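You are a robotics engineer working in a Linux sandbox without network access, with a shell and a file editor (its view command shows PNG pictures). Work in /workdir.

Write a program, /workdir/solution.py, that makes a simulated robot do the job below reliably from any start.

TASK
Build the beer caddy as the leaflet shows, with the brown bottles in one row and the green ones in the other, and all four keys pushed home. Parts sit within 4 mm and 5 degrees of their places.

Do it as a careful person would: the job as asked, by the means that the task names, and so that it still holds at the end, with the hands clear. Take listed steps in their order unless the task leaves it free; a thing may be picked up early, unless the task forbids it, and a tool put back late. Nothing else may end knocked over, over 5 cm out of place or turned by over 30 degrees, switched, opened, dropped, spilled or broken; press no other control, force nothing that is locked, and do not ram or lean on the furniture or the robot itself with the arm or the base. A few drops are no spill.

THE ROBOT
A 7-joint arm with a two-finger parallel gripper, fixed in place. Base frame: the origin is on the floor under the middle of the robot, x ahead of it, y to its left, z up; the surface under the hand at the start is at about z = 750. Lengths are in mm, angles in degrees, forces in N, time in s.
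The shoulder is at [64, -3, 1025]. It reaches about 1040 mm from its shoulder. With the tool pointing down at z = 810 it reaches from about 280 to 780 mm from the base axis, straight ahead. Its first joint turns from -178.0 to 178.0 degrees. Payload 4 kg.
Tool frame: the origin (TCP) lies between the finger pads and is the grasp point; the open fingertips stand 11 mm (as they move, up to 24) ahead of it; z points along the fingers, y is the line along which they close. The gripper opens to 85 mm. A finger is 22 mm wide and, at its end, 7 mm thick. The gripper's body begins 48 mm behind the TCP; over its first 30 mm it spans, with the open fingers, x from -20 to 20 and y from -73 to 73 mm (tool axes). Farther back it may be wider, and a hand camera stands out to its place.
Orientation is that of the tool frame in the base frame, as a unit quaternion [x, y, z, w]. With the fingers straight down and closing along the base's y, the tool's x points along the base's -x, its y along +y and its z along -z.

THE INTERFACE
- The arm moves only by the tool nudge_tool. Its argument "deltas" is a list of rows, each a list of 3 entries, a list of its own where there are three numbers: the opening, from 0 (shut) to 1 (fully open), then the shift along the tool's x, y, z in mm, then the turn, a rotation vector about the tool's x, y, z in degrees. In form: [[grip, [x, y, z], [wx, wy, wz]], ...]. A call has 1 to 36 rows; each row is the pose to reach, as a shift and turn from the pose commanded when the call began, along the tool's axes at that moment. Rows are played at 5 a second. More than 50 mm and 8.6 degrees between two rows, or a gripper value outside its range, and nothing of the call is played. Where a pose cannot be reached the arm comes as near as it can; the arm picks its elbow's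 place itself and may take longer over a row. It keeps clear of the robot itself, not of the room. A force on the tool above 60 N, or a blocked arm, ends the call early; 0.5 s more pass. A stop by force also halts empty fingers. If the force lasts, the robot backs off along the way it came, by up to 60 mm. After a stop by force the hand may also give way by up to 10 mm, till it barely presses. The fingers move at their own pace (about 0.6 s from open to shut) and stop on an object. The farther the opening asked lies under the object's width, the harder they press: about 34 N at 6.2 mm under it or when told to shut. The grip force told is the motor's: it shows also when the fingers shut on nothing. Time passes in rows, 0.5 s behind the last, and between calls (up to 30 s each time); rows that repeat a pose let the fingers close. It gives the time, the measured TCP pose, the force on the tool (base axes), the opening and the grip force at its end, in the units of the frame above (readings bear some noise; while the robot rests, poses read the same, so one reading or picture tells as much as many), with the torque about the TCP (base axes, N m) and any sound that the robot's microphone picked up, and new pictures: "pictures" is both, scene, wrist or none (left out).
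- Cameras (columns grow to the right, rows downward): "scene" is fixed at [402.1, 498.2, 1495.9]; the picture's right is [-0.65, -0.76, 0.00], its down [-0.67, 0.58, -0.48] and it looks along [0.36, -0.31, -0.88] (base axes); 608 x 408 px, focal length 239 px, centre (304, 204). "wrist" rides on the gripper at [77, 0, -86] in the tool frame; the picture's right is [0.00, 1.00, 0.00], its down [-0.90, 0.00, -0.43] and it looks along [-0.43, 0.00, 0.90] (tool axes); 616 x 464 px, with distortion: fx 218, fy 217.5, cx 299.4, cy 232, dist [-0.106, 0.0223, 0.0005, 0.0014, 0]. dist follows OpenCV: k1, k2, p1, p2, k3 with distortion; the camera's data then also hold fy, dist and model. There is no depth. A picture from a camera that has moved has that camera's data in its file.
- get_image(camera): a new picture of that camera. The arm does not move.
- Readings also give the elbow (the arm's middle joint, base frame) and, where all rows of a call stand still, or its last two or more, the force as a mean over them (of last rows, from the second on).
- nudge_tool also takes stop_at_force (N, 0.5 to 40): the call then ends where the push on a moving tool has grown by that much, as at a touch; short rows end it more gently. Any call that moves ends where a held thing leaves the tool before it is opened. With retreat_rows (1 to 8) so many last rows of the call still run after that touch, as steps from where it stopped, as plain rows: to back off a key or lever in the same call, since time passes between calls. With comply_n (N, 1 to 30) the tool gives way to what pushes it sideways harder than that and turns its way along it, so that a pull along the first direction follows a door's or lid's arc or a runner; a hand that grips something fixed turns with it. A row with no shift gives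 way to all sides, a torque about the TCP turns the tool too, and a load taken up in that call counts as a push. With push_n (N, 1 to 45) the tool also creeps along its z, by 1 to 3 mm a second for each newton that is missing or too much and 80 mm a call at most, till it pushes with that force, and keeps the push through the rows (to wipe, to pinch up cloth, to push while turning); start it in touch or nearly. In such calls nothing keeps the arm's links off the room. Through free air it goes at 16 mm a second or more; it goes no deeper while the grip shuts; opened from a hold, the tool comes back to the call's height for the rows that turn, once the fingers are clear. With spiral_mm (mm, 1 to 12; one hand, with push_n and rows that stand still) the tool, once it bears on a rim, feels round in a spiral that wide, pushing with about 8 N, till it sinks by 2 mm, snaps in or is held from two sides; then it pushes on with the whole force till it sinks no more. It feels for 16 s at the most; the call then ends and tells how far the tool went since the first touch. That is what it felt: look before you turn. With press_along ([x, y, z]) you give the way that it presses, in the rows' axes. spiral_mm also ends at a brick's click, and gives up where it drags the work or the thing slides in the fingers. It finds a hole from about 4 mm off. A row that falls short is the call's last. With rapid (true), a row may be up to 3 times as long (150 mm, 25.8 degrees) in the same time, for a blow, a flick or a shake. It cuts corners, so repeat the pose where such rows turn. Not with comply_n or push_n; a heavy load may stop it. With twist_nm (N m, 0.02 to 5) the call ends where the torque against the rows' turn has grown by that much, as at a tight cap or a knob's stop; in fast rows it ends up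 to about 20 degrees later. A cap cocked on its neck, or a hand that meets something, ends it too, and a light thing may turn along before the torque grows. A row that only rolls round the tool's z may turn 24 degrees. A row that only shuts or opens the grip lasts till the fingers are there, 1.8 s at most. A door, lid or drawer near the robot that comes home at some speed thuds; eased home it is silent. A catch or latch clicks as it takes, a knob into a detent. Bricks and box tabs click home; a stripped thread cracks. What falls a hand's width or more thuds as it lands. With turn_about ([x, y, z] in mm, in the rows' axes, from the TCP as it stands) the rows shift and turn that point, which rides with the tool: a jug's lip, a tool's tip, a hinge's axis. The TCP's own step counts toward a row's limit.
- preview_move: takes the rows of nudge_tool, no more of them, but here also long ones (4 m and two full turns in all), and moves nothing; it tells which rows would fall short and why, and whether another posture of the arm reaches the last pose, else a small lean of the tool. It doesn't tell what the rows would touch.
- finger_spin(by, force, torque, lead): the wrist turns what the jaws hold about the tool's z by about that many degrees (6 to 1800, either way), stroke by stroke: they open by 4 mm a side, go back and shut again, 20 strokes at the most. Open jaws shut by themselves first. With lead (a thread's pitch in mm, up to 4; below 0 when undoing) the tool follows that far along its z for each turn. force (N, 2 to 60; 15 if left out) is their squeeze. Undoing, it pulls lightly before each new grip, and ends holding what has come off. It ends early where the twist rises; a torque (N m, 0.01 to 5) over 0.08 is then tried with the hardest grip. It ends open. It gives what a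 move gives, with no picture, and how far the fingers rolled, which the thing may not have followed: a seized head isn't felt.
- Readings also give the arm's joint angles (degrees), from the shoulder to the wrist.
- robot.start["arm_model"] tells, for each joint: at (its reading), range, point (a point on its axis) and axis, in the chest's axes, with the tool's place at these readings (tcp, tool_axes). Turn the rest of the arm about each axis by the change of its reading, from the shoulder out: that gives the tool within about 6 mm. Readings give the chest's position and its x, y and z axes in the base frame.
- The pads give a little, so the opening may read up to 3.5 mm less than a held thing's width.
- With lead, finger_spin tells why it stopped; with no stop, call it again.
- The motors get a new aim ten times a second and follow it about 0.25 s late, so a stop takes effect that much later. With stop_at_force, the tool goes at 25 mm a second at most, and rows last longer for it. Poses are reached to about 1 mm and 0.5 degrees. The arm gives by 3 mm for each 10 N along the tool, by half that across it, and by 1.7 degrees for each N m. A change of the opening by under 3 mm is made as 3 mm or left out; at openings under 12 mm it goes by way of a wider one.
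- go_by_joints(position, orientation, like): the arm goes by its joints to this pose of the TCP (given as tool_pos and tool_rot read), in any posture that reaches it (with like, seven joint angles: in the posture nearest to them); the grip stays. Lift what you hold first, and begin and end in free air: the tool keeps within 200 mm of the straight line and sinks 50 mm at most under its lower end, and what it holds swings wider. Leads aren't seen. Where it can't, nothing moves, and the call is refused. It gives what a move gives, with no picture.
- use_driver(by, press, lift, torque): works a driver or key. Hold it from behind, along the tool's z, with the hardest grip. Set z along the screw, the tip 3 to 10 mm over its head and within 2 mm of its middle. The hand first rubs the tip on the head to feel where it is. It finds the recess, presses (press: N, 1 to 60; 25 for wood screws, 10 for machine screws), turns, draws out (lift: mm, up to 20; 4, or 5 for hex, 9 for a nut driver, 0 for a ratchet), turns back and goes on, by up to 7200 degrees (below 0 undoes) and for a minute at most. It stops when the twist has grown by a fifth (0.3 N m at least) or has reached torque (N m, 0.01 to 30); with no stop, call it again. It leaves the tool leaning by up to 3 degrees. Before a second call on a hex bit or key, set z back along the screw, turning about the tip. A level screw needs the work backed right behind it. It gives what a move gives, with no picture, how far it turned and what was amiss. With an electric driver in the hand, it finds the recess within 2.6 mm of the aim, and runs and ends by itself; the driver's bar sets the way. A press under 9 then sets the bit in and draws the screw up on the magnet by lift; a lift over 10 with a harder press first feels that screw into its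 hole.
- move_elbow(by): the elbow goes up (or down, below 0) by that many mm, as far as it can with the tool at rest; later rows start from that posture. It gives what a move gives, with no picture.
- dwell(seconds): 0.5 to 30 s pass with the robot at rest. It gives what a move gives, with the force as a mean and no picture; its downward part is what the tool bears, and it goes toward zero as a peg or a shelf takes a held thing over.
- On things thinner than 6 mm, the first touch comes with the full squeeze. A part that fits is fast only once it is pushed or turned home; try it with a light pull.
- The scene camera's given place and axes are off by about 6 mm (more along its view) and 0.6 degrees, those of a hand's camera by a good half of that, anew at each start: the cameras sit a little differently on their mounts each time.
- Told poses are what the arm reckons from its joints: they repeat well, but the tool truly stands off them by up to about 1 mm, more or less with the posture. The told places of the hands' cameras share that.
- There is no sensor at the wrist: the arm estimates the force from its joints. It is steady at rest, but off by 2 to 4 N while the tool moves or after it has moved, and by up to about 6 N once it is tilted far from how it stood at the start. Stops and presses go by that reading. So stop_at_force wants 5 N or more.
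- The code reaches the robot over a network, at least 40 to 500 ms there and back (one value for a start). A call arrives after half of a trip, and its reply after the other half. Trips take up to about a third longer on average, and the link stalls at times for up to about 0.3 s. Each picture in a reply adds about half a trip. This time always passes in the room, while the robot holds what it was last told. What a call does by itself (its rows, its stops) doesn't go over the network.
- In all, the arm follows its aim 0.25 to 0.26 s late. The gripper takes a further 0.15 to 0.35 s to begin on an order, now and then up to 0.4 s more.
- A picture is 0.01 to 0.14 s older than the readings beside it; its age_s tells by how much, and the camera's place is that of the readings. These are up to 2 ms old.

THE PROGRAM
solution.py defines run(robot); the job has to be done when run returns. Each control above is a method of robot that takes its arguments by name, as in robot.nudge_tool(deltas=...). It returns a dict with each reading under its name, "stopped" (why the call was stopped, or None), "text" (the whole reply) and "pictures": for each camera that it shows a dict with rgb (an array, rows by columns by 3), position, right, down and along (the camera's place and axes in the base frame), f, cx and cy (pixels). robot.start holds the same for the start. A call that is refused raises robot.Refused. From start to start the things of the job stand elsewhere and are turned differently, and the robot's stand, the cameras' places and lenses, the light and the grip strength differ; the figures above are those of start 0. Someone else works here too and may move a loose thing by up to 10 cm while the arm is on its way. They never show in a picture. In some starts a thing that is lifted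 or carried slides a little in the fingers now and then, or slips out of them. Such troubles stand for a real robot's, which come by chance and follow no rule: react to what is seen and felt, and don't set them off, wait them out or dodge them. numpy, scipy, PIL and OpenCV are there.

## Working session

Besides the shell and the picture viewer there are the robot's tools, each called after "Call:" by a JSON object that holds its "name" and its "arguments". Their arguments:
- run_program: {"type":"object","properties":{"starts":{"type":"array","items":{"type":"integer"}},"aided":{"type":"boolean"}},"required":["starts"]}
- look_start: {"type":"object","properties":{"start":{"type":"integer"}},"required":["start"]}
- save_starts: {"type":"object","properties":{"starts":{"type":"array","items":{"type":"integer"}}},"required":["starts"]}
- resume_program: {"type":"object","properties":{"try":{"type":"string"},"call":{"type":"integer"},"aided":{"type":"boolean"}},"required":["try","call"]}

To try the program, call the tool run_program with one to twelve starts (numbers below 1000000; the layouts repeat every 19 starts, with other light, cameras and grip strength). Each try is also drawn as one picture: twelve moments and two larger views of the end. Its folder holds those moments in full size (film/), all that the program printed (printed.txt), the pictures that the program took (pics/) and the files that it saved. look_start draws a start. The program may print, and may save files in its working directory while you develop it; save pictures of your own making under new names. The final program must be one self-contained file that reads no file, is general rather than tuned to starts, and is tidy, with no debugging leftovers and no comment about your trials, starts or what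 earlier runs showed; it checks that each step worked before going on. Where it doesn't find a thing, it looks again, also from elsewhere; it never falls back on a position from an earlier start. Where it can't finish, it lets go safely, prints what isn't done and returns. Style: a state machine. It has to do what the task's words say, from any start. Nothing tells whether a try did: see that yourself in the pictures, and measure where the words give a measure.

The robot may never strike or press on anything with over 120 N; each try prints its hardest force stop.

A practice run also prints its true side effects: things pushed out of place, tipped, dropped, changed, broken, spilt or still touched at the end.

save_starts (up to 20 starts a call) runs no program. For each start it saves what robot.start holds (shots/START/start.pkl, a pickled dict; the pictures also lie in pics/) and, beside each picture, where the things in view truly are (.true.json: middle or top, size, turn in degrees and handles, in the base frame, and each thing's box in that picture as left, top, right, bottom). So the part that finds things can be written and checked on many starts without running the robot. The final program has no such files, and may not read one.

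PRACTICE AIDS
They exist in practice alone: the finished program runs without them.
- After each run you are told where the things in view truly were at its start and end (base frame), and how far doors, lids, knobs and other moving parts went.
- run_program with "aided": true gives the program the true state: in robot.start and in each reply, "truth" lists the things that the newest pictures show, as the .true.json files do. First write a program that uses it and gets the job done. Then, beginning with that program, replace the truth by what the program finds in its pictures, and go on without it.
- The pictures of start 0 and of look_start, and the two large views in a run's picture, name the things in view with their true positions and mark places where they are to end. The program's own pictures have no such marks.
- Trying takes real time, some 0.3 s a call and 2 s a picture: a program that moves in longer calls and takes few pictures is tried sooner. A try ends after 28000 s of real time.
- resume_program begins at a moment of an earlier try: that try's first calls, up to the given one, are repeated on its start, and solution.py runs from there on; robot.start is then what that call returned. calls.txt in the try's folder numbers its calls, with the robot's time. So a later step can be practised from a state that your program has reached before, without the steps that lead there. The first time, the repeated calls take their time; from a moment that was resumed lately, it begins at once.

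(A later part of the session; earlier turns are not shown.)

```bash
cd /workdir && cat src/g_plan.py
```

```text
# ---------------------------------------------------------------- planning

STANDOFF = 50.0
LIFT = 45.0
FAR = 30.0
EYE = (77.0, 0.0, -86.0)


class Space:
    """The table and a list of bodies, to keep things clear of."""

    def __init__(self, bodies):
        self.bodies = [(shape, inv(T)) for shape, T in bodies]
        corners = [carry(T, shape.corners) for shape, T in bodies]
        self.low = np.array([c.min(0) for c in corners]).reshape(-1, 3)
        self.high = np.array([c.max(0) for c in corners]).reshape(-1, 3)

    def clearance(self, points, enough=FAR, table=True):
        """The least distance of the points from anything, up to `enough`."""
        low, high = points.min(0), points.max(0)
        least = min(enough, low[2] - TABLE) if table else enough
        for index in np.flatnonzero(np.all((self.low < high + least) & (self.high > low - least), 1)):
            shape, back = self.bodies[index]
            local = carry(back, points)
            near = np.all((local > shape.low - least) & (local < shape.high + least), 1)
            if near.any():
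                least = min(least, shape.distance(local[near]).min())
            if least < 0:
                break
        return least

    def hand_clearance(self, poses, opening, enough=FAR, least=0.0):
        """The hand's and the forearm's clearance along some poses; the search ends once it is under `least`."""
        for T in poses:
            enough = self.clearance(carry(T, hand_points(opening)), enough)
            if enough >= least and T[2, 3] - HAND_LENGTH * T[2, 2] < TABLE + 380:
                forearm = np.linspace(T[:3, 3] - HAND_LENGTH * T[:3, 2], posture(T)[2], 8)[:6]
                enough = self.clearance(forearm, enough + 75) - 75
            if enough < least:
                break
        return enough


class Step:
    """A part's way to where it is let go: in the caddy's frame if that is a seat, else in the base frame.

    The robot takes a look at way[-3], and the last leg is straight. `entries` are the distances from the way's end
    at which the part has to slip into something. A joined way begins where the part is. `rest` is where it comes to rest.
    """

    def __init__(self, kind, title, way, entries=(), seat=None, grasps=None, joined=False):
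        self.grasps, self.joined = grasps or kind.grasps, joined
        self.kind, self.title, self.way, self.entries, self.seat, self.rest = kind, title, way, entries, seat, way[-1]
        self.along = (way[-1] - way[-2])[:3, 3] / norm((way[-1] - way[-2])[:3, 3])

    def placed(self, caddy, sway=0.0):
        return self.way if self.seat is None else [caddy @ swayed(self.seat, sway) @ inv(self.seat) @ T for T in self.way]


def rest_step(kind, pose):
    return Step(kind, "set down the " + kind.name, [raised(pose, dz) for dz in (45, 18, 6, 0)])


def return_step(kind, pose):
    """Takes a part to a place that may be a slot."""
    return Step(kind, "put back the " + kind.name, [raised(pose, dz) for dz in (60, 34, 28, 0)], [22, 15])


def leaflet_jobs():
    """The jobs in the leaflet's order. Each is a list of alternative steps, of which one has to be done."""
    def seated(kind, title, way, entries, *more):
        return Step(kind, title, way, entries, way[-1], *more)

    def end(spin):
        way = [turn(z=spin) @ flat(x, 0, z, 90) for x, z in ((158, 62), (150, 12), (147, 0), (102, 0))]
        return [seated(end_kind, "end", way, [40])]

    def key(title, spin, z):
        seat = turn(z=spin) @ shift(115.4, 0, z - 22)
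        return [seated(key_kind, title, [seat @ shift(x, 0, z) for x, z in ((22, 55), (3, 30), (0, 25), (0, 0))], [22])]

    def side(sign):
        way = [shift(0, sign * y, z) for y, z in ((90, 150), (67.5, 124), (67.5, 119), (67.5, 35))]
        return [seated(side_kind, "side", way, [80, 40])]

    def short(x):
        """It leans away from the end and is let go a little early, which keeps the knuckles off the end."""
        leaning = shift(x, 0, 78) @ turn(y=-2.4 * np.sign(x)) @ shift(z=-78)
        way = [flat(0.3 * x, 0, z, 90) for z in (215, 135)] + [leaning @ flat(0, 0, z, 90) for z in (124, 119, 36)]
        return [Step(short_kind, "short divider", way, [79, 20], flat(x, 0, 26, 90))]

    def bottle(kind, x, y):
        way = [shift(0.5 * x, 1.3 * y, z) for z in (240, 135)] + [shift(x, y, z) for z in (124, 119, 26)]
        return [seated(kind, kind.name, way, [89, 60])]

    def handle(title, stations, entry, *more):
        """It goes half way in, till it lies balanced in the first end, and is then taken anew between the ends."""
        return [seated(handle_kind, title, [turn(z=spin) @ shift(x, 0, 238.1) for x in stations], [entry], *more)
                for spin in (0, 180)]

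    long_way = [flat(0, 0, 285, 20), flat(0, 0, 50, 20), shift(z=36), shift(z=30), shift(z=21)]
    return ([end(0), end(180), key("floor key", 0, 26), key("floor key", 180, 26), side(1), side(-1),
             [seated(long_kind, "long divider", long_way, [5])], short(32.2), short(-32.2)]
            + [bottle(kind, x, y) for kind, y in zip(BOTTLES, (33, -33)) for x in (65.6, -65.6, 0)]
            + [handle("handle into one end", (280, 254, 248, 102), 142, BEHIND_MIDDLE),
               handle("handle into the other end", (102, 50, 44, 0), 40, NEAR_TIP, True),
               key("handle key", 0, 254), key("handle key", 180, 254)])


def strain(poses, room, clearance, wanted):
    """What speaks against working at these tool poses."""
    lean = np.degrees(np.arccos(-poses[0][2, 2]))
    return (lean / 40) ** 2 + 3 * ramp(room, 35, 0) ** 2 + 4 * ramp(clearance, wanted, 1) ** 2


def nearest_first(pose, grasp, spins, roll):
    """The symmetries under which the arm reaches a part, those with the most upright and relaxed hand first. With
    each come a bound on its cost, and the cost of rolling the last joint there from `roll`, if that is given."""
    offers = []
    for spin in spins:
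        T = pose @ spin @ grasp.hold
        room = reach_room([T]) if T[2, 2] < 0.05 else -1
        if room > 2:
            rolling = 0.0 if roll is None else ((posture(T)[1] - roll) / 110) ** 2
            offers.append((strain([T], room, FAR, 9) + rolling, rolling, spin))
    return sorted(offers, key=lambda offer: offer[0])


def best_hold(kind, way, grasp, space, spins, tight=None, roll=None):
    """The best (cost, symmetry) for holding a part by a grasp along a way, and for the open hand at the way's end.
    `tight` is the least clearance that will do, if not the grasp's."""
    best, usual = (np.inf, None), 1.5 if kind in (key_kind, short_kind) else 2.5
    tight = tight or grasp.tight or usual
    if grasp in BY_THE_NECK and tilt_of(way[-1]) > 30:
        return best
    for bound, rolling, spin in nearest_first(way[-1], grasp, spins, roll):
        if bound >= best[0]:
            break
        held = [T @ spin @ grasp.hold for T in reversed(way)]
        away = [held[0] @ shift(z=-back) for back in np.linspace(0, STANDOFF, 5)]
        clearance = space.hand_clearance(away[:1], grasp.opening, 9, tight)
        room = reach_room(away[:0:-1] + held) if clearance >= tight else -1
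        if room > 2:
            clearance = space.hand_clearance(away[1:], grasp.opening, clearance, tight)
            clearance = space.hand_clearance(held, grasp.width, clearance, tight)
            cost = strain(held, room, clearance, 3 * usual) + rolling
            if clearance >= tight and cost < best[0]:
                best = cost, spin
    return best


def lift_way(pose):
    """A loose part's way up from where it is, last pose first."""
    return [raised(pose, dz) for dz in (LIFT, 30, 15, 0)]


class Holds:
    """The grasps that work along a way, found as they are asked for. allowed(grasp, symmetry) rules some out."""

    def __init__(self, kind, way, space, allowed, tight=None):
        self.kind, self.way, self.space, self.allowed, self.tight, self.known = kind, way, space, allowed, tight, {}

    def best(self, grasp, roll=None):
        spins = [spin for spin in self.kind.symmetries if self.allowed(grasp, spin)]
        return best_hold(self.kind, self.way, grasp, self.space, spins, self.tight, roll)

    def __call__(self, grasp):
        if grasp not in self.known:
            self.known[grasp] = self.best(grasp)
        return self.known[grasp]


def shared_grasp(places, bound=np.inf):
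    """The cheapest (cost, grasp) that works at all of some places, given as Holds."""
    best, places = (bound, None), sorted(places, key=lambda holds: -len(holds.known))
    for grasp in sorted(places[0].kind.grasps, key=lambda g: g.cost):
        cost = grasp.cost
        if cost >= best[0] or best[1] and best[1].tight and cost > best[1].cost + 0.3:
            break
        for holds in places:
            cost += holds(grasp)[0] if cost < best[0] else 0
        if cost < best[0]:
            best = cost, grasp
    return best


def step_holds(step, caddy, space):
    """A key goes in by a firm grasp, with the camera on the outer side, where it sees the hole. What goes into a slot by
    a rough grasp is held low."""
    def allowed(grasp, spin):
        if grasp.rough:
            return step.seat is None and (not step.entries or (step.way[-1] @ spin @ grasp.hold)[2, 3] < TABLE + 110)
        if step.seat is not None and step.kind is key_kind:
            return carry(spin @ grasp.hold, EYE)[0] > 30
        return grasp in step.grasps and (spin is step.kind.symmetries[0] or not step.joined)

    return Holds(step.kind, chain(step.placed(caddy), 16), space, allowed)


def on_bare_table(world, points):
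    return world.table.distance(points).max() < -9


WORK_ZONE = Shape([box((-178, 178), (-92, 92), (0, 270)), box((-295, 295), (-72, 72), (80, 270))])

TURNING_ROOM = Shape([np.vstack([circle(150, 0), circle(150, 30)])])


def within(zone, pose, things, margin=0.0):
    """The things that reach into a shape, or come that near to it."""
    space = Space([(zone, pose)])
    return [t for t in things if space.clearance(carry(t.pose, t.shape.surface), margin + 1, False) < margin]


def choose_site(world, jobs):
    """A place for the caddy at which the awkward steps can be done, with few things in the way."""
    movable = world.small()
    bodies = world.bodies([world.floor] + movable)
    space, offers = Space(bodies), []
    plan = box(np.linspace(-165, 165, 34), np.linspace(-92, 92, 19), [12])
    middle = (carry(world.rack, (0, 66, 0))[1] + carry(world.tray, (0, -80, 0))[1]) / 2
    for x, y, yaw in box(range(370, 621, 25), middle + np.arange(-60, 61, 15), range(0, 180, 10)):
        site = flat(x, y, TABLE, yaw)
        across = abs(wrap(yaw - bearing((x, y)) - 90, 180))
        clearance = space.clearance(carry(site, plan), 30, False) if across < 65 else 0
        if clearance > 5 and on_bare_table(world, carry(site, plan)):
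            offers.append((2 * ramp(clearance, 30, 5) ** 2 + (across / 40) ** 2 + ((x - 490) / 120) ** 2
                           + 2 * len(within(WORK_ZONE, site, movable)), site))
    best, tried = (np.inf, None), 0
    for cost, site in sorted(offers, key=lambda offer: offer[0]):
        for index in (2, 3, 0, 1, 15, 17, 18):
            if cost < best[0]:
                built = [(FLOOR, site)] + [(job[0].kind.shape, site @ job[0].seat) for job in jobs[:index] if job is not jobs[15]]
                there = Space((bodies if index < 15 else world.fixtures()) + built)
                cost += min(shared_grasp([step_holds(step, site, there)])[0] for step in jobs[index])
        best = min(best, (cost, site), key=lambda offer: offer[0])
        tried += best[1] is not None
        if tried > 20:
            break
    return best[1]


def floor_slides(world):
    """Steps that take the floor to the site just over the table, as it may tip in the fingers. Returns those with
    the fewest small things in their way, and the things in the way of the first."""
    floor, small, offers = world.floor, world.small(), []
    space = Space(world.bodies([floor] + small))
    for site in (world.site @ spin for spin in floor_kind.symmetries):
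        for x, y, share in [(0, 0, 0.5)] + [*box((0, -35, 35), (0, -20, 20), (0, 1))]:
            middle = shift(x, y) @ blend(floor.pose, site, [share])[0]
            turns = [shift(*(middle - T)[:3, 3]) @ T for T in (floor.pose, site)] * bool(share != 0.5)
            way = [raised(T, 5) for T in chain([floor.pose, *turns, site], 15)]
            swept = carry_all(np.array(way), FLOOR.surface[::3])
            gaps = [space.clearance(points, 9, False) for points in swept]
            if min(gaps) >= min(gaps[0], gaps[-1], 6) - 1 and on_bare_table(world, np.array(way)[:, :3, 3]):
                touched = [t for t in small if Space([(t.shape, t.pose)]).clearance(swept.reshape(-1, 3), 9, False) < 8]
                step = Step(floor_kind, "slide the floor", [floor.pose] + way + [raised(site, 4.9), site], joined=True)
                offers.append((len(touched), len(way) - min(gaps), step, touched))
    offers.sort(key=lambda offer: offer[:2])
    return [step for count, _, step, _ in offers[:4] if count == offers[0][0]], offers[0][3] if offers else []


class Transfer:
    """One move of a part. At both ends the tool's pose is the part's pose, times a symmetry, times the grasp.

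    `home` is where the part came from, `origin` its seat there if it had one, and `exit` the first shift that frees it.
    """

    def __init__(self, thing, step, grasp, source, target):
        self.thing, self.step, self.grasp = thing, step, grasp
        self.put = target(grasp)[1]
        roll = posture(target.way[-1] @ self.put @ grasp.hold)[1]
        self.take = inv(thing.pose) @ source.way[-1] @ source.best(grasp, roll)[1]
        self.home, self.origin, self.exit = None, thing.seat, LIFT * UP * (not step.joined)
        self.attempts = self.retakes = 0


def free_spots(world, thing, count=14):
    """Roomy places on the bare table, outside the work zone."""
    space = Space(world.bodies([thing]) + [(WORK_ZONE, world.site)] + [(TURNING_ROOM, world.site)] * world.astray())
    radius = 25 + thing.shape.radius / 2
    offers, ring = [], np.vstack([circle(r, z) for r in (0, radius) for z in (5, thing.shape.high[2] / 2)])
    for spot in box(range(280, 781, 25), range(-650, 651, 25), [TABLE]):
        if 330 < norm(spot[:2]) < 770 and on_bare_table(world, spot + ring) and not world.doubted(spot, 80):
            clearance = space.clearance(spot + ring, 100, False)
            if clearance > 0:
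                offers.append((abs(norm(spot[:2]) - 540) / 150 + norm(spot - thing.middle) / 600 - clearance / 40, spot))
    spots = []
    for _, spot in sorted(offers, key=lambda offer: offer[0]):
        if len(spots) < count and all(norm(spot - other) > 65 for other in spots):
            spots.append(spot)
    return spots


def grounded(kind, rest):
    """The pose of a part that is turned as `rest` says, on the ground over the origin."""
    return shift(*-carry(rest, kind.shape.centre)[:2], -carry(rest, kind.shape.corners)[:, 2].min()) @ rest


def rest_steps(thing, spot):
    """Steps that stand or lay a part down at a spot. The handle may also be let go aslant, so that it topples."""
    kind, steps = thing.kind, []
    rests = [(turn(x=90), 360) if kind in SLATS else (np.eye(4), 1 if kind in BOTTLES else 180)]
    if kind is key_kind or kind in BOTTLES and tilt_of(thing.pose) > 45:
        rests += [(turn(y=90), 360)] + [(turn(x=90), 360)] * (kind is key_kind and bool(abs(thing.pose[2, 1]) > 0.5))
    for rest, period in rests + [(turn(x=45), 360)] * (kind is handle_kind):
        for yaw in range(0, period, 45):
            place = flat(*spot, bearing(spot) + yaw)
            steps.append(rest_step(kind, place @ grounded(kind, rest)))
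            if kind is handle_kind:
                steps[-1].rest = place
    return steps


def slot_steps(world, kind):
    """Steps that stand a side or divider, upright or on end, in a slot of the rack that is wider than its own."""
    return [return_step(kind, world.rack @ slot @ grounded(kind, turn(y=spin))) for owner, slot in RACK_SLOTS
            for spin in (0, 90, -90) if kind in SLATS and owner.shape.high[1] > kind.shape.high[1]]


def squared(thing):
    """The nearest pose in which a leaning part would rest on a face."""
    axis = np.abs(thing.pose[2, :3]).argmax()
    up = thing.pose[:3, axis] * np.sign(thing.pose[2, axis])
    about = np.cross(up, UP)
    pivot = shift(*thing.middle)
    return pivot @ turn(*about / max(norm(about), 1e-9) * np.degrees(np.arccos(min(up[2], 1)))) @ inv(pivot) @ thing.pose


def plan_transfer(world, things, steps, shunned=(), roughly=False):
    """The best move of one of the things along one of the steps; else a move to a stopover on the way there. A thing
    that has strayed goes first, as it may lean on the others.

    `shunned` lists (thing, grasp) that are not to be tried again. As a last resort, a part is taken roughly: with
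    fingers that may graze things, and a key as if it rested on a face.
    """
    def first_move(source, goals, stopovers, depth, bound):
        best = bound, None
        for tried, group in enumerate(stopovers if depth else [goals]):
            for step, target, onward in group:
                cost, grasp = shared_grasp([source, target], best[0])
                if grasp and depth:
                    cost += first_move(onward, goals, [group], depth - 1, best[0] - cost)[0]
                if cost < best[0] - 1e-6:
                    best = cost, (step, grasp, source, target)
            if best[1] and tried > 3:
                break
        return best

    def options(thing):
        space, pose = Space(world.bodies([thing])), squared(thing) if roughly and thing.kind is key_kind else thing.pose

        def targets(ways):
            return [(step, step_holds(step, world.floor.pose, space), Holds(thing.kind, lift_way(step.rest), space, lambda *_: True))
                    for step in ways
                    if step.seat is not None or space.clearance(carry(step.way[-2], thing.shape.surface), 9, False) > 3]

        def allowed(grasp, spin):
            return (thing, grasp) not in shunned and grasp.rough >= roughly and (
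                spin is thing.kind.symmetries[0] or not steps[0].joined)

        @functools.cache
        def stopovers():
            slots = targets(slot_steps(world, thing.kind))
            return [slots] + [slots + targets(rest_steps(thing, spot)) for spot in free_spots(world, thing)]

        source = Holds(thing.kind, lift_way(pose), space, allowed, -1.0 if roughly else None)
        return source, targets(steps), stopovers

    for strayed in (True, False):
        known, best = {thing: options(thing) for thing in things if thing.strayed == strayed}, (np.inf, None)
        for depth in range(1 if steps[0].joined else 3 + strayed):
            for thing, (source, goals, stopovers) in known.items():
                cost, move = first_move(source, goals, stopovers() if depth else [], depth, best[0])
                if move:
                    best = cost, Transfer(thing, *move)
            if best[1]:
                return best[1]
    return None if roughly else plan_transfer(world, things, steps, shunned, True)


def viewpoint(world, arm, thing, earlier, distances, pitches=(0, 25)):
    """A tool pose that shows a thing well, from another side than the earlier views."""
    space, others = Space(world.bodies()), world.bodies([thing])
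    points = carry(thing.pose, thing.shape.surface[::len(thing.shape.surface) // 25])
    offers = []
    for heading, distance, pitch in itertools.product(range(0, 360, 30), distances, pitches):
        T = hand_pose(thing.middle, heading, pitch) @ shift(*-carry(arm.camera.place, distance * np.array([0, -0.2, 0.98])))
        if reach_room([T]) > 8 and space.hand_clearance([T], FULL_OPENING, FAR, FAR) >= FAR:
            eye = carry(T, arm.camera.place[:3, 3])
            hidden = np.any([shape.hides(carry(inv(P), eye), carry(inv(P), points)) for shape, P in others], 0).mean()
            sight = (eye - thing.middle) / distance
            fresh = min([1.0] + [norm(sight - (v.eye - thing.middle) / norm(v.eye - thing.middle)) for v in earlier])
            offers.append((6 * hidden + distance / 100 + abs(posture(T)[1] - arm.roll) / 120 - 4 * fresh, T))
    return min(offers, key=lambda offer: offer[0])[1] if offers else None


def via_poses(ends, count, steady):
    """Poses for a roadmap: above and behind its ends, and scattered over the way between them. Steady ones hardly
    lean otherwise than the ends do, so that a load hangs still."""
    chance = np.random.default_rng(int(100 * np.abs(ends[0]).sum()) + count)
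    for T in ends:
        yield from (raised(T, dz) for dz in (30, 65, 105, 145, 185, 230, 280))
        yield from (T @ shift(z=-back) for back in (30, 70))
    for _ in range(count):
        T, other = ends[::chance.choice((1, -1))]
        point = T[:3, 3] + chance.choice((0, 0, 1)) * chance.uniform() * (other[:3, 3] - T[:3, 3])
        wild = chance.uniform()
        point[:2] *= 1 + chance.uniform() * (470 / norm(point[:2]) - 1)
        point += wild * chance.normal(0, 40, 3) + chance.uniform(20, 330) * UP
        heading = wild ** 2 * chance.normal(0, 90)
        toward = turn(z=heading) @ other if steady else hand_pose(point, bearing(T[:3, 1]) - 90 + heading)
        outward = np.cross(point, UP) / norm(point[:2]) * wild * chance.uniform(0, 14 if steady else 35)
        via = turn(*outward) @ blend(T, toward, [np.clip(chance.uniform(-steady, 2), 0, 1)])[0]
        via[:3, 3] = point
        yield via


def roadmap_route(start, roll, goal, clearance, lowest, margin, count, steady):
    """Searches a roadmap of about `count` poses for rows that keep a margin, or what there is of it near the ends.
    High ways are preferred."""
    def wanted(T):
        return min([margin] + [gap - 1.5 + 0.15 * norm(T[:2, 3] - end[:2, 3]) for end, gap in gaps])

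    def clear(T):
        return clearance(T, wanted(T), wanted(T)) >= wanted(T)

    @functools.cache
    def stretch(i, j):
        for winding in (0, 1, -1):
            if reach_room([nodes[i]] + leg(nodes[i], nodes[j], 40, winding), rolls[i]) >= 0:
                poses = leg(nodes[i], nodes[j], 0.7 * margin, winding, margin / 5)
                if not all(map(clear, poses[2::4] + poses[0::4] + poses[1::2])):
                    return None
                pace = 16 + 24 * ramp(min(map(wanted, poses)), 5, 20)
                return leg(nodes[i], nodes[j], pace, winding, 2 + pace / 7) + [nodes[j]]
        return None

    gaps = [(T, clearance(T, FAR, -np.inf)) for T in (start, goal)]
    nodes = [start, goal] + [T for T in via_poses((start, goal), count, steady) if reach_room([T]) > 4 and clear(T)]
    rolls = [roll] + [posture(T)[1] for T in nodes[1:]]
    places = np.array([np.r_[T[:2, 3], 1.5 * angle, T[2, 3], 150 * T[:3, 2]] for T, angle in zip(nodes, rolls)])
    heights = np.array([lowest(T) for T in nodes])
    risk = 6 * ramp(np.minimum(heights[:, None], heights), TABLE + 295, TABLE + 50)
    lengths = 40 + norm(places[:, None] - places) + risk * np.maximum(norm(places[:, None, :3] - places[:, :3]) - 60, 0)
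    for _ in range(4 * count):
        before, path = csgraph.dijkstra(lengths, indices=0, return_predecessors=True)[1], [1]
        while path[0] > 0:
            path.insert(0, int(before[path[0]]))
        if path[0] < 0:
            break
        blocked = next((pair for pair in zip(path, path[1:]) if stretch(*pair) is None), None)
        if blocked is None:
            return [T for pair in zip(path, path[1:]) for T in stretch(*pair)]
        lengths[blocked] = 0
    return None


def route(start, roll, goal, space, opening, load=None):
    """Rows from one tool pose to another that keep the hand, and the points of its load, clear of everything.
    They come in two stages: a brisk one, and the last one down among the things."""
    def clearance(T, enough, least):
        enough = space.hand_clearance([T], opening, enough, least)
        return enough if load is None or enough < least else space.clearance(carry(T, load), enough)

    def lowest(T):
        return carry(T, hand_points(opening) if load is None else load)[:, 2].min()

    bulky = load is not None and np.ptp(load, axis=0).max() > 100
    efforts = [(40, 50, True), (22, 60, True), (14, 120, True)] if bulky else [(22, 60, False)]
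    for effort in efforts + [(14, 120, False), (7, 200, False)]:
        rows = roadmap_route(start, roll, goal, clearance, lowest, *effort)
        if rows:
            heights = np.array([lowest(T) for T in [start] + rows])
            last_high = np.flatnonzero(heights > min(TABLE + (290 if bulky else 215), heights.max() - 10))[-1]
            return rows[:last_high], rows[last_high:]
    return None
```

```bash
cd /workdir && cat src/e_find.py
```

```text
# ---------------------------------------------------------------- finding things

class Chart:
    """Level maps of the table's surroundings, as a set of views shows them."""

    def __init__(self, views, low=(190, -750), high=(1050, 750), cell=3.0):
        self.views, self.low, self.cell = views, np.array(low, float), cell
        self.grid = np.stack(np.meshgrid(np.arange(low[0], high[0], cell), np.arange(low[1], high[1], cell)), -1)
        self.maps = {}

    def level(self, colour, z):
        if (colour, z) not in self.maps:
            points = np.dstack([self.grid, np.full(self.grid.shape[:2], z)])
            self.maps[colour, z] = evidence(self.views, colour, points, 0.04 * len(self.views)).astype(np.float32)
        return self.maps[colour, z]

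    def match(self, pattern, yaw=0.0):
        """The pattern's score at each cell. A pattern lists (colour, height, weight, points in x and y)."""
        score = 0.0
        for colour, z, weight, points in pattern:
            cells = np.round(points[:, :2] @ turn(z=yaw)[:2, :2].T / self.cell).astype(int)
            half = np.abs(cells).max()
            kernel = np.zeros((2 * half + 1, 2 * half + 1), np.float32)
            np.add.at(kernel, (cells[:, 1] + half, cells[:, 0] + half), weight / len(cells))
            score = score + cv2.filter2D(self.level(colour, z), -1, kernel, borderType=cv2.BORDER_CONSTANT)
        return score

    def peaks(self, pattern, yaws=(0.0,), count=1, apart=40.0):
        """The best places of a pattern: (score, x, y, yaw)."""
        scores = np.array([self.match(pattern, yaw) for yaw in yaws])
        best, found = scores.max(0), []
        for _ in range(count):
            row, column = np.unravel_index(best.argmax(), best.shape)
            found.append((best[row, column], *self.grid[row, column], yaws[scores[:, row, column].argmax()]))
            best[norm(self.grid - self.grid[row, column]) < apart] = -9
        return found


def outline_pattern(colour, placed, z, base, rim=12.0):
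    """The cut through some shapes at a height has the colour, and a rim round it hasn't."""
    points = box(np.arange(-200, 201, 3), np.arange(-200, 201, 3), [z])
    distance = np.min([shape.distance(carry(inv(T), points)) for shape, T in placed], 0)
    return [(colour, base + z, 1.0, points[distance < 0.1]),
            (colour, base + z, -1.0, points[(distance > 3) & (distance < 3 + rim)])]


def carry_all(poses, points):
    return points @ poses[:, :3, :3].transpose(0, 2, 1) + poses[:, None, :3, 3]


class Block:
    """A box of one material. Its spots lie all over it, each with its share of a face along that face's normal."""

    def __init__(self, colour, worth, centre, size, count):
        self.colour, self.centre, self.half = colour, np.array(centre, float), np.array(size) / 2
        steps = (np.arange(count) + 0.5) / count - 0.5
        spots = np.vstack([np.roll(box((-0.5, 0.5), steps, steps), axis, 1) for axis in range(3)])
        self.spots, self.areas = self.centre + spots * size, worth * np.trunc(2 * spots) * np.prod(size) / size / count ** 2

    def hides(self, points, sights):
        """For each line of sight, which of the points lie behind the box."""
        ends = [(self.centre + side * self.half - points) / (sights[:, None] + 1e-9) for side in (1, -1)]
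        return np.maximum(np.minimum(*ends).max(2), 0) < np.maximum(*ends).min(2)


KEY_HEAD = np.array([0.0, 0.0, 33.0])
KEY_BLOCKS = Block("orange", 1.0, KEY_HEAD, (14, 22, 22), 4), Block("shank", 0.6, (0, 0, 11.5), (13, 9, 21.5), 3)


def key_likeness(views, poses):
    """The area of a key's outline that has its colours, less the area that hasn't, in units of its head."""
    total, weight = 0.0, 0.1
    for view in views:
        sight = view.eye - carry(poses[0], KEY_HEAD)
        sights = sight / norm(sight) @ poses[:, :3, :3]
        shown = sample(view.unmasked, view.pixels(carry(poses[0], KEY_BLOCKS[0].spots))).mean() ** 2
        for block, other in (KEY_BLOCKS, KEY_BLOCKS[::-1]) if shown > 0.1 else ():
            pixels = view.pixels(carry_all(poses, block.spots))
            agreement = (2 * view.tint(block.colour, pixels) - 1) * sample(view.unmasked, pixels)
            areas = np.maximum(sights @ block.areas.T, 0) * ~other.hides(block.spots, sights)
            total = total + shown * np.sum(agreement * areas, 1) / 550
        weight += shown
    return total / weight + np.zeros(len(poses))


def panel_likeness(views, kind, poses):
    """The area of a panel's outline that has its colour, less the area that hasn't, in units of its face."""
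    (colour, points), = kind.marks
    size, placed, total = kind.shape.high - kind.shape.low, carry_all(poses, points), 0.0
    for view in views:
        sights, shown = view.eye - placed.mean(1), view.sees(placed.reshape(-1, 3), view.hiding).reshape(len(poses), -1)
        facing = np.abs(sights[:, None] @ poses[:, :3, :3])[:, 0] @ (size.min() / size) / norm(sights)
        total = total + facing * np.mean((1.5 * view.tint(colour, view.pixels(placed)) - 0.5) * shown, 1)
    return total / len(views) - np.maximum(TABLE - placed[..., 2], 0).mean(1) / 20


def likeness(views, kind, poses):
    """For each pose of a part, how well its marks show their colours (up to 1)."""
    poses = np.asarray(poses).reshape(-1, 4, 4)
    if kind not in BOTTLES:
        return key_likeness(views, poses) if kind is key_kind else panel_likeness(views, kind, poses)
    total = 0.0
    for colour, points in kind.marks:
        total = total + evidence(views, colour, carry_all(poses, points)).mean(1) * len(points)
    return total / sum(len(points) for _, points in kind.marks)


def poses_from(values):
    poses = np.tile(np.eye(4), (len(values), 1, 1))
    poses[:, :3, :3], poses[:, :3, 3] = Rotation.from_rotvec(values[:, 3:], degrees=True).as_matrix(), values[:, :3]
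    return poses


def settle(views, kind, pose, leeway, tries=150):
    """Varies a pose along and about the base axes till the part's colours agree best."""
    pivot = shift(*carry(pose, KEY_HEAD if kind is key_kind else kind.shape.centre))
    chance = np.random.default_rng(0)
    mean, spread = np.zeros(6), np.array(leeway, float)
    for _ in range(5):
        values = mean + spread * chance.standard_normal((tries, 6))
        best = values[np.argsort(-likeness(views, kind, pivot @ poses_from(values) @ inv(pivot) @ pose))[:tries // 12]]
        mean, spread = best.mean(0), np.minimum(1.2 * best.std(0), spread)
    pose = pivot @ screw(mean) @ inv(pivot) @ pose
    return likeness(views, kind, pose)[0], pose


def fit_pose(views, placed, pose, leeway, others=(), reaches=(5, 3, 2, 2)):
    """Fits a rigid group of shapes by its edges, shifting and turning it along and about the base axes."""
    pivot = shift(*carry(pose @ placed[0][1], placed[0][0].centre))
    free = np.flatnonzero(leeway)

    def moved(values):
        full = np.zeros(6)
        full[free] = values
        return pivot @ screw(full) @ inv(pivot) @ pose

    fit = fit_edges(views, lambda values, _: [(shape, moved(values) @ T) for shape, T in placed],
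                    np.array(leeway, float)[free], reaches, others, group=len(placed))
    fit.pose = moved(fit.values)
    return fit


def level_leeway(mm, degrees):
    return mm, mm, 0, 0, 0, degrees


def alone(shape):
    return [(shape, np.eye(4))]


def calibrate(views, floor, reaches, others=()):
    """Finds the correction of the camera's place together with the floor's pose. Returns that pose."""
    def moved(values):
        return floor @ flat(values[6], values[7], 0, values[8])

    fit = fit_edges(views, lambda values, _: [(FLOOR, moved(values))], (5, 5, 5, 0.6, 0.6, 0.6, 5, 5, 4), reaches, others,
                    mount=lambda values: screw(values[:6]), start=np.r_[unscrew(views[0].camera.mount), 0, 0, 0])
    return moved(fit.values) if fit.share > 0.3 else None


def spot_floor(chart):
    score, x, y, yaw = chart.peaks(outline_pattern("wood", alone(FLOOR), 25, TABLE), np.arange(0, 180, 4))[0]
    return flat(x, y, TABLE, yaw) if score > 0.4 else None


def find_rack(chart):
    panels = [(kind.shape, T) for kind, T in RACK_SLOTS]
    pale = [(kind.shape, T) for kind, T in RACK_SLOTS if kind is not side_kind]
    base = TABLE + BOARD
    pattern = outline_pattern("bright", pale[:3], 50, base, 20) + outline_pattern("bright", pale[3:], 200, base, 30)
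    pattern.append(("table", base, -1.0, box((-150, -135, 135, 150), np.arange(-190, 20, 10), [0])))
    pattern.append(("table", base, 1.0, box((-175, 175), np.arange(-190, 60, 10), [0])))
    score, x, y, yaw = chart.peaks(pattern, np.arange(-45, 46, 3))[0]
    fit = max((fit_pose(chart.views, panels + alone(RACK), flat(x, y, base, yaw) @ shift(y=across), level_leeway(5, 3), (),
                        (6, 4, 3, 2)) for across in (0, 5, -5, 10, -10)), key=lambda fit: fit.merit)
    return fit.pose if score > 0.7 and fit.share > 0.35 else None


def find_tray(chart):
    base = TABLE + BOARD
    xs, ys = np.arange(-150, 151, 10), np.arange(-70, 181, 10)
    pattern = outline_pattern("wood", alone(Shape(TRAY.solids[1:5])), 23, base) + [
        ("table", base, -1.0, np.vstack([box(xs, (-72, 182), [0]), box((-150, 150), ys, [0])])),
        ("table", base, 1.0, np.vstack([box(xs, (-90, 200), [0]), box((-168, 168), ys, [0])]))]
    score, x, y, yaw = chart.peaks(pattern, np.arange(-45, 46, 3))[0]
    fit = max((fit_pose(chart.views, alone(TRAY), flat(x + dx, y + dy, base, yaw), level_leeway(4, 3), (), (4, 3, 2, 2))
               for dx, dy in ((0, 0), (5, 0), (-5, 0), (0, 5), (0, -5))), key=lambda fit: fit.merit)
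    return fit.pose if score > 0.5 and fit.share > 0.3 else None


def find_leaflet(chart):
    def band(z, xs):
        return box(xs, [LEAFLET_SLOPE * z], [0])

    wide = np.arange(-200, 201, 10)
    pattern = [("white", TABLE + 12, 1.0, band(12, wide)), ("white", TABLE, -1.0, box(wide, (-8, -16), [0])),
               ("white", TABLE + 220, 0.5, band(220, wide)), ("white", TABLE + 120, 1.0, band(120, (-202, -190, 190, 202))),
               ("white", TABLE + 120, -1.0, band(120, (-230, -220, 220, 230)))]
    score, x, y, yaw = chart.peaks(pattern, np.arange(-140, -39, 2))[0]
    return flat(x, y, TABLE, yaw) if score > 1.0 else None


def find_table(chart):
    """The room over the table's top."""
    green = cv2.morphologyEx((chart.level("table", TABLE) > 0.6).astype(np.uint8), cv2.MORPH_OPEN, np.ones((7, 7)))
    outline = cv2.approxPolyDP(cv2.convexHull(cv2.findNonZero(green)), 1.0, True)[:, 0] * chart.cell + chart.low
    return Shape([np.array([(x, y, z) for x, y in outline for z in (0, 2 * TABLE)])])


def lying(kind, centre, yaw, roll=0.0):
    """A bottle or key on its side, with its head or neck along yaw."""
    return shift(*centre) @ turn(z=yaw) @ turn(y=90) @ turn(z=roll) @ shift(*-kind.shape.centre)


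def refit_bottle(views, kind, pose, others=()):
    if tilt_of(pose) < 45:
        return fit_pose(views, alone(BOTTLE), pose, (4, 4, 0, 0, 0, 0), others, (4, 3, 2, 2))
    return fit_pose(views, alone(BOTTLE), pose, (5, 5, 4, 4, 4, 4), others, (6, 4, 3, 2))


def find_bottles(chart, world, kind, count):
    """Poses of up to `count` loose bottles of a kind, standing or lying."""
    (glass, _), (cap, _) = kind.marks
    views, starts = chart.views, []
    standing = [(cap, TABLE + 195, 1.0, circle(7, 0)), (cap, TABLE + 195, -0.7, circle(24, 0)),
                (glass, TABLE + 150, 0.7, circle(6, 0)), (glass, TABLE + 70, 0.7, circle(15, 0))]
    for _, x, y, _ in chart.peaks(standing, count=count + 3):
        starts.append(settle(views, kind, shift(x, y, world.ground((x, y, 0))), (4, 4, 0, 0, 0, 0), tries=60)[1])
    on_its_side = outline_pattern(glass, [(BOTTLE, lying(kind, (0, 0, 0), 0))], 0, TABLE + 30)
    for _, x, y, yaw in chart.peaks(on_its_side, np.arange(0, 360, 10), 3, 70):
        starts.append(settle(views, kind, lying(kind, (x, y, world.ground((x, y, 0)) + 27.6), yaw), (3, 3, 3, 3, 3, 3))[1])
    offers = []
    for start in starts:
        fit = refit_bottle(views, kind, start)
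        if world.table.distance(carry(fit.pose, [BOTTLE.centre]))[0] < 0:
            offers.append((np.sqrt(likeness(views, kind, fit.pose)[0]) * (min(fit.share, fit.count / 400) - 0.25), fit.pose))
    found, axis = [], box([0], [0], np.arange(20, 181, 10))
    taken = [(t.shape, t.pose) for t in world.built()] + world.fixtures()
    for score, pose in sorted(offers, key=lambda offer: -offer[0]):
        free = all(shape.distance(carry(inv(T) @ pose, axis)).min() > 4 for shape, T in taken + found)
        if score > 0.11 and free and len(found) < count:
            found.append((BOTTLE, pose))
    return [pose for _, pose in found]


def fit_key(views, world, head):
    """Tries the ways a key can rest or lean near a point, and returns the best score and pose."""
    ground, offers = world.ground(head), []
    others = [(shape, T) for shape, T in world.bodies() if shape is not KEY]
    rests = [(np.eye(4), ground + 33, 180), (turn(y=90), ground + 7, 360), (turn(x=90), ground + 11, 360),
             (turn(x=180), ground + 11, 180)]
    if ground > TABLE and norm(carry(world.tray, SOCKETS)[:, :2] - head[:2]).min() < 12:
        rests[0] = np.eye(4), ground + SOCKET_TOP + 11, 180

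    def offer(start, search, leeway, handicap):
        fit = fit_pose(views, alone(KEY), settle(views, key_kind, start, search)[1], leeway, others, (2, 1.5))
        gap = Space([(shape, T) for shape, T in others if shape is not TRAY or handicap]).clearance(carry(fit.pose, KEY.surface), 9)
        handicap += 0.04 * max(0, -1 - gap, (gap - 2) * (handicap > 0)) + 0.1 * (fit.pose[2, 2] < -0.7)
        offers.append((0.7 * likeness(views, key_kind, fit.pose)[0] + 0.5 * fit.share - handicap, fit.pose))

    def orange_spot(heights):
        around, lump = box(np.arange(-14, 15, 2), np.arange(-14, 15, 2), heights), box((-6, 6), (-6, 6), (-6, 6))
        spots = around + (head[0], head[1], 0)
        return spots[(evidence(views, "orange", spots[:, None] + lump).mean(1) - 0.004 * norm(around[:, :2])).argmax()]

    for rest, z, period in rests:
        x, y, _ = orange_spot([z])
        tried = [flat(x + dx, y + dy, z, yaw) @ rest @ shift(*-KEY_HEAD)
                 for yaw in range(0, period, 15) for dx in (-2, 0, 2) for dy in (-2, 0, 2)]
        offer(tried[likeness(views, key_kind, tried).argmax()], level_leeway(1.5, 8), level_leeway(1.5, 6), 0.0)
    turns = poses_from(np.c_[np.zeros((1500, 3)), Rotation.random(1500, 0).as_rotvec(degrees=True)])
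    tried = shift(*orange_spot(np.arange(TABLE + 7, ground + 40, 2))) @ turns @ shift(*-KEY_HEAD)
    leaning = [*tried[np.argsort(-likeness(views, key_kind, tried))[:5]]]
    for start in leaning + [pose for _, pose in sorted(offers, key=lambda offer: -offer[0])[:3]]:
        offer(start, (2, 2, 3, 12, 12, 12), (1.5, 1.5, 1.5, 6, 6, 6), 0.07)
    return max(offers, key=lambda offer: offer[0])


def find_keys(chart, world, count, known):
    """Poses of up to `count` loose keys. The orange spots are looked at and, while keys are missing, the faint ones
< truncated lines 283-343 >
...others], 0)
        self.weights = weights * shown
        offset = self.locate(view, box(*[np.arange(-2, 2.1, 0.4)] * 2, np.arange(-1, 1.1, 0.2)),
                             lambda moves: 0.5 * norm(moves / (0.9, 0.9, 0.4)) ** 2)[0]
        self.play = self.pose(offset * (0, 1, 0, 1, 0, 1))
        points = carry(view.tool @ self.pose(offset), self.points)
        pixels, _, contrast = find_edges(view, points, ways @ view.tool[:3, :3].T, 1.5)
        shown &= view.frames(pixels) & view.past_palm(carry(inv(view.tool), points))
        clear = shown & (contrast > 7)
        points[clear] = (view.eye + view.rays(pixels) * norm(points - view.eye)[:, None])[clear]
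        self.points, self.weights = carry(inv(view.tool), points), weights * np.select([clear, shown], [1, 0.4], 0.7)

    def note_down(self, view):
        self.downs.append(np.arctan2(-view.tool[2, 0], -view.tool[2, 2]))

    def pose(self, values):
        return self.pivot @ screw(values) @ inv(self.pivot)

    def locate(self, view, moves, cost):
        """Breeds the likeliest values from a list of moves between the pads, each of which has its cost. Returns them
        with the share of the edges that the picture bears out."""
        def agreement(values, which=slice(None)):
            points = carry_all(self.pivot @ poses_from(values) @ inv(self.pivot), self.points[which])
            pixels = view.pixels(carry(view.tool, points))
            weights = self.weights[which] * (view.frames(pixels) & view.past_palm(points))
            return np.sum(weights * (view.on_edge(pixels, self.level[which]) - 0.45), 1), weights.sum(1)

        chance, jitter = np.random.default_rng(len(self.downs)), np.array([0.5, 0.7, 0.7, 0.2, 0.4, 0.3])
        first = np.zeros((len(moves), 6))
        first[:, ::2] = moves
        values = first = first[np.argsort(cost(moves) - agreement(first, self.level)[0])[:400]]
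        merits = np.full(len(values), -np.inf)
        for keep, scale in ((400, 1), (200, 0.5), (100, 0.4), (40, 0.3), (1, 0.15)):
            tried = chance.choice(first if scale >= 0.5 else values, 1200)
            tried[:, 1::2] = chance.choice(values[:20], 1200)[:, 1::2]
            tried += scale * jitter * chance.standard_normal(tried.shape)
            values = np.vstack([values, tried])
            merits = np.r_[merits, agreement(tried)[0] - cost(tried[:, ::2]) - 0.5 * norm((tried / jitter)[:, 1::2]) ** 2]
            best = np.argsort(-merits)[:keep]
            values, merits = values[best], merits[best]
        score, weight = agreement(values)
        return values[0], 0.45 + score[0] / (weight[0] + 1)

    def follow(self, view):
        """How the part has moved since the last look, whether that was a slide, and the share of its edges that the
        picture bears out. A slide goes downward, as that was at some time since the part was taken."""
        self.note_down(view)
        low, high = min(self.downs), max(self.downs)

        def cost(moves):
            length, way, swivel = norm(moves[:, :2]), np.arctan2(*moves.T[:2]), moves[:, 2] / self.looseness
            aside = length * np.sin(np.minimum(np.abs(way - np.clip(way, low, high)), np.pi / 2))
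            return 1.7 * np.log1p((length ** 2 + swivel ** 2) / 0.3) + 0.5 * (aside / (0.4 + 0.07 * length)) ** 2 + swivel ** 2 / 50

        length, way, swivel = box(np.arange(0, 26, 0.6), np.linspace(low, high, 1 + int((high - low) / 0.2)),
                                  np.arange(-8 * self.looseness, 8 * self.looseness, 0.4)).T
        before = self.values
        moves = np.vstack([np.c_[length * np.sin(way), length * np.cos(way), swivel], [before[::2]] * 30])
        self.values, share = self.locate(view, moves, lambda moves: np.minimum(cost(moves - before[::2]), cost(moves) + 2))
        slid = norm((self.values - before)[::2]) > 1.2
        if not slid:
            self.values[::2] = before[::2]
        return self.pose(self.values) @ inv(self.pose(before)), slid, share


def fit_with_caddy(views, world, thing, place, leeway, starts=((0, 0, 0, 0, 0, 0),), pushes=(), sways=()):
    """Fits six values of a part, whose pose is place(values, view, caddy, sway), together with the caddy's pose, the
    handle's sway and the lean of each end. Of several starts for the part, and for how far the caddy or the
    handle was pushed along its length, the one that the pictures bear out best wins."""
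    built = [t for t in world.built() if t is not thing and t.kind not in BOTTLES]
    ends, others = world.built(end_kind), world.bodies(built + [thing])

    def caddy(values):
        return levelled(world.floor.pose) @ flat(*values[6:10]), world.sway + values[10]

    def layout(values, view):
        pose, sway = caddy(values)
        leans = {end: turn(x=lean) for end, lean in zip(ends, values[11:])}
        return [(thing.shape, place(values[:6], view, pose, sway))] + [
            (t.shape, pose @ swayed(t.seat, sway) @ leans.get(t, np.eye(4))) for t in built]

    def fit_from(part, push=0, sway=0):
        start = np.r_[part, push, 0, 0, 0, sway, np.zeros(len(ends))]
        fit = fit_edges(views, lambda values, view: layout(values + start, view),
                        np.r_[leeway, 3, 3, 0.5, 1.5, 2, [0.3] * len(ends)], (6, 4, 3, 2, 2), others)
        fit.values = fit.values + start
        fit.caddy, fit.sway = caddy(fit.values)
        fit.merit -= (5 + norm(start)) * start.any()
        return fit

    fits = [fit_from(start) for start in starts] + [fit_from(starts[0], push) for push in pushes]
    if any(t.kind is handle_kind for t in built):
        fits += [fit_from(starts[0], 0, sway) for sway in sways]
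    return max(fits, key=lambda fit: fit.merit)


def fit_hold(view, world, thing, held, leeway, pushes=()):
    """Fits a part's pose in the hand, close to where it is thought to be."""
    fit = fit_with_caddy([view], world, thing, lambda values, *_: view.tool @ screw(values) @ held,
                         leeway * np.array([1.5, 0.3, 1.2, 0.2, 0.6, 0.3]), pushes=pushes, sways=(3, -3, *pushes))
    fit.held = screw(fit.values[:6]) @ held
    return fit


def fit_seat(views, world, thing, along):
    """Fits how far a part is off its seat, in the caddy's axes; it may have stopped short on its way along a direction.
    The fit's `error` is that as a share of what the task allows."""
    def place(values, _, caddy, sway):
        seat = swayed(thing.seat, world.sway if thing.kind is handle_kind else sway)
        pivot = shift(*carry(seat, thing.shape.centre))
        return caddy @ pivot @ screw(values) @ inv(pivot) @ seat

    shortfalls = (0, 3, -3, 6, -6, 10, -10) if thing.kind is handle_kind else (0, 4, 8, 14, 22, 30)
    starts = [np.r_[-short * along, 0, 0, 0] for short in shortfalls]
    starts += [np.array([0, -12.5 * side, -2.5, 27 * side, 0, 0]) for side in (1, -1) if thing.kind is long_kind]
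    fit = fit_with_caddy(views, world, thing, place, (2, 2, 2, 1.5, 1.5, 1.5), starts, sways=(3, -3, 6, -6, 9, -9))
    fit.pose = place(fit.values[:6], None, fit.caddy, fit.sway)
    fit.error = max(norm(fit.values[:3]) / 4, norm(fit.values[3:6]) / 5)
    if thing.kind is handle_kind:
        fit.error = max(norm(fit.values[1:3]) / 4, norm(fit.values[3:6]) / 3)
    return fit


def locate_caddy(chart, world):
    """Finds what is built so far, where it was or elsewhere."""
    placed = [(t.shape, swayed(t.seat, world.sway)) for t in world.built() if t.kind not in BOTTLES]
    others, before = world.bodies(world.things), levelled(world.floor.pose)
    pattern = outline_pattern("wood", alone(FLOOR), 25, TABLE) if len(placed) < 5 else []
    for z in (100, 200) if len(placed) > 1 else ():
        pattern += outline_pattern("bright", [(END, t.seat) for t in world.built(end_kind)], z, TABLE, 25)
    spots = chart.peaks(pattern, np.arange(0, 360 if len(placed) == 2 else 180, 4), 3)
    starts = [before] + [flat(x, y, TABLE, yaw + spin) for _, x, y, yaw in spots for spin in (0, 180)]
    fits = [fit_pose(chart.views, placed, T, level_leeway(4, 3), others, (8, 6, 4, 3, 2)) for T in starts
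            if len(placed) == 1 or abs(wrap(yaw_of(T) - yaw_of(before))) < 90]
    best = max(fits, key=lambda fit: fit.share)
    if best.share > 0.3:
        world.set_caddy(min((best.pose @ spin for spin in floor_kind.symmetries),
                            key=lambda T: abs(wrap(yaw_of(T) - yaw_of(before)))))
    return best.share > 0.3


def refit_board(views, world, shape, pose):
    """The pose of the rack or the tray, which may have been pushed a little."""
    others = [body for body in world.bodies() if body[0] is not shape]
    fits = [fit_pose(views, alone(shape), pose @ shift(x, y), level_leeway(3, 1.5), others, (4, 3, 2))
            for x, y in ((0, 0), (0, 7), (0, -7), (0, 14), (0, -14), (10, 0), (-10, 0))]
    best = max(fits, key=lambda fit: fit.merit)
    return best.pose if best.share > 0.4 else pose


def fit_panel(views, world, thing, poses):
    """The best fit of a panel or the handle from some poses. Its `score` also asks that it rests on something."""
    others, fits = world.bodies([thing]), []
    for pose in poses:
        fit = fit_pose(views, alone(thing.shape), pose, [5] * 6, others)
        gap = Space(others).clearance(carry(fit.pose, thing.shape.surface), 20)
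        fit.score = (fit.share - 0.4) * np.sqrt(fit.count / max(fit.share, 0.01)) / 10 - 0.02 * max(0, abs(gap) - 2)
        fits.append(fit)
    return max(fits, key=lambda fit: fit.score)


def panel_starts(views, world, thing):
    """Some poses in which a panel's outline has its colour: near its last pose, and where most of that colour is."""
    kind, colour, chance = thing.kind, thing.kind.marks[0][0], np.random.default_rng(0)
    alike = [t for t in world.things if t.kind in BOTTLES + (floor_kind,) or t.kind.marks[0][0] == colour]
    masked = [(t.shape, t.pose) for t in alike if t is not thing] + [(LEAFLET, world.leaflet)] * (world.leaflet is not None)
    views = [view.ignoring(masked, [(t.shape, t.pose) for t in world.things if t not in alike]) for view in views]
    chart, peaks, spots = Chart(views, cell=5.0), [], []
    for z in TABLE + np.arange(10, 100, 20):
        pattern = [(colour, z, 1.0, np.vstack([circle(8, 0), circle(20, 0)]))]
        peaks += [(score, np.array([x, y, z])) for score, x, y, _ in chart.peaks(pattern, count=4, apart=80)]
    for _, spot in sorted(peaks, key=lambda peak: -peak[0]):
        if len(spots) < 3 and world.table.distance(spot[None])[0] < 0 and all(norm(spot - other) > 70 for other in spots):
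            spots.append(spot)

    centred, count = shift(*-kind.shape.centre), 1500
    groups = [(thing.middle, thing.pose @ inv(centred) @ poses_from(chance.normal(0, (20, 25, 8, 25, 3, 6), (count, 6))))]
    for spot in spots:
        places = spot + chance.normal(0, (0.2, 0.2, 0.1), (count, 3)) * kind.shape.radius
        groups.append((spot, poses_from(np.c_[places, Rotation.random(count, 0).as_rotvec(degrees=True)])))
    offers, starts = [], []
    for spot, middles in groups:
        near, tried = [view for view in views if view.frames(view.pixels(spot))], middles @ centred
        for pose in tried[np.argsort(-likeness(near, kind, tried))[:3]] if near else ():
            offers.append(settle(near, kind, settle(near, kind, pose, [10] * 6, 100)[1], [4] * 6, 100)[1])
    for pose in sorted(offers, key=lambda pose: -likeness(views, kind, pose)[0]):
        if len(starts) < 5 and all(apart(kind.shape, pose, other) > 8 for other in starts):
            starts.append(pose)
    return starts


def find_panel(views, world, thing):
    """The best fit of a loose panel or of the handle, wherever it has come to lie."""
    def polished(fit):
        better = fit_panel(views, world, thing, [fit.pose @ change for change in changes])
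        return polished(better) if better.score > fit.score + 0.05 else better

    middle, top = shift(*thing.shape.centre), shift(z=thing.shape.high[2])
    rolls = [middle @ turn(x=roll) @ inv(middle) for roll in ((0, 45, 90, 135) if thing.kind is handle_kind else (0, 180))]
    changes = (rolls + [shift(x=side * x) for x in range(6, 43, 6) for side in (1, -1)] + [shift(z=8), shift(z=-8)]
               + [edge @ turn(x=lean) @ inv(edge) for edge in (np.eye(4), top) for lean in (8, -8, 16, -16)])
    best = polished(fit_panel(views, world, thing, [thing.pose]))
    if best.share < 0.78 or best.score < 1:
        starts = [best.pose] + [pose @ roll for pose in panel_starts(views, world, thing) for roll in rolls]
        starts += [thing.pose @ shift(y=y) @ turn(x=lean) for y in range(-36, 37, 8) for lean in (0, 20, -20)]
        best = polished(fit_panel(views, world, thing, starts))
    best.pose = raised(best.pose, max(0.0, *(world.ground(p) - p[2] for p in carry(best.pose, thing.shape.corners))))
    return best


def check_panels(views, world):
    """Finds the rack, the tray and the loose panels anew. Returns the panels that are not as they were."""
    rack, tray = refit_board(views, world, RACK, world.rack), refit_board(views, world, TRAY, world.tray)
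    for thing in world.panels():
        if not thing.strayed:
            thing.pose = (tray @ inv(world.tray) if thing.kind is handle_kind else rack @ inv(world.rack)) @ thing.pose
    world.rack, world.tray = rack, tray
    moved = []
    for thing in world.panels():
        level = fit_pose(views, alone(thing.shape), thing.pose, level_leeway(2, 0.5), world.bodies([thing]), (3, 2, 2))
        check_panels.info.append((thing.kind.name, level.share, level.count, fit_panel(views, world, thing, [thing.pose]).share))
        if level.share < max(0.6, fit_panel(views, world, thing, [thing.pose]).share - 0.1):
            moved.append((level.share, thing))
    for _, thing in sorted(moved, key=lambda entry: -entry[0]):
        thing.pose, thing.strayed = find_panel(views, world, thing).pose, True
    return [thing for _, thing in moved]


check_panels.info = []


def take_stock(chart, world):
    """Finds the loose bottles and keys anew. One that is where it was stays the same thing."""
    def enter(kind, poses):
        for pose in poses:
            thing = Thing(kind, pose)
            thing = next((t for t in before if t.kind is kind and norm(t.middle - thing.middle) < 5), thing)
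            thing.pose = pose
            world.things.append(thing)

    before = world.small()
    world.things = [t for t in world.things if t not in before]
    for kind in BOTTLES:
        enter(kind, find_bottles(chart, world, kind, 3 - len(world.built(kind))))
    hiding = [(t.shape, t.pose) for t in world.things if t.kind in BOTTLES]
    hiding += [(LEAFLET, world.leaflet)] * (world.leaflet is not None)
    uncovered = Chart([view.ignoring(hiding) for view in chart.views])
    enter(key_kind, find_keys(uncovered, world, 4 - len(world.built(key_kind)), [t.pose for t in before if t.kind is key_kind]))
```

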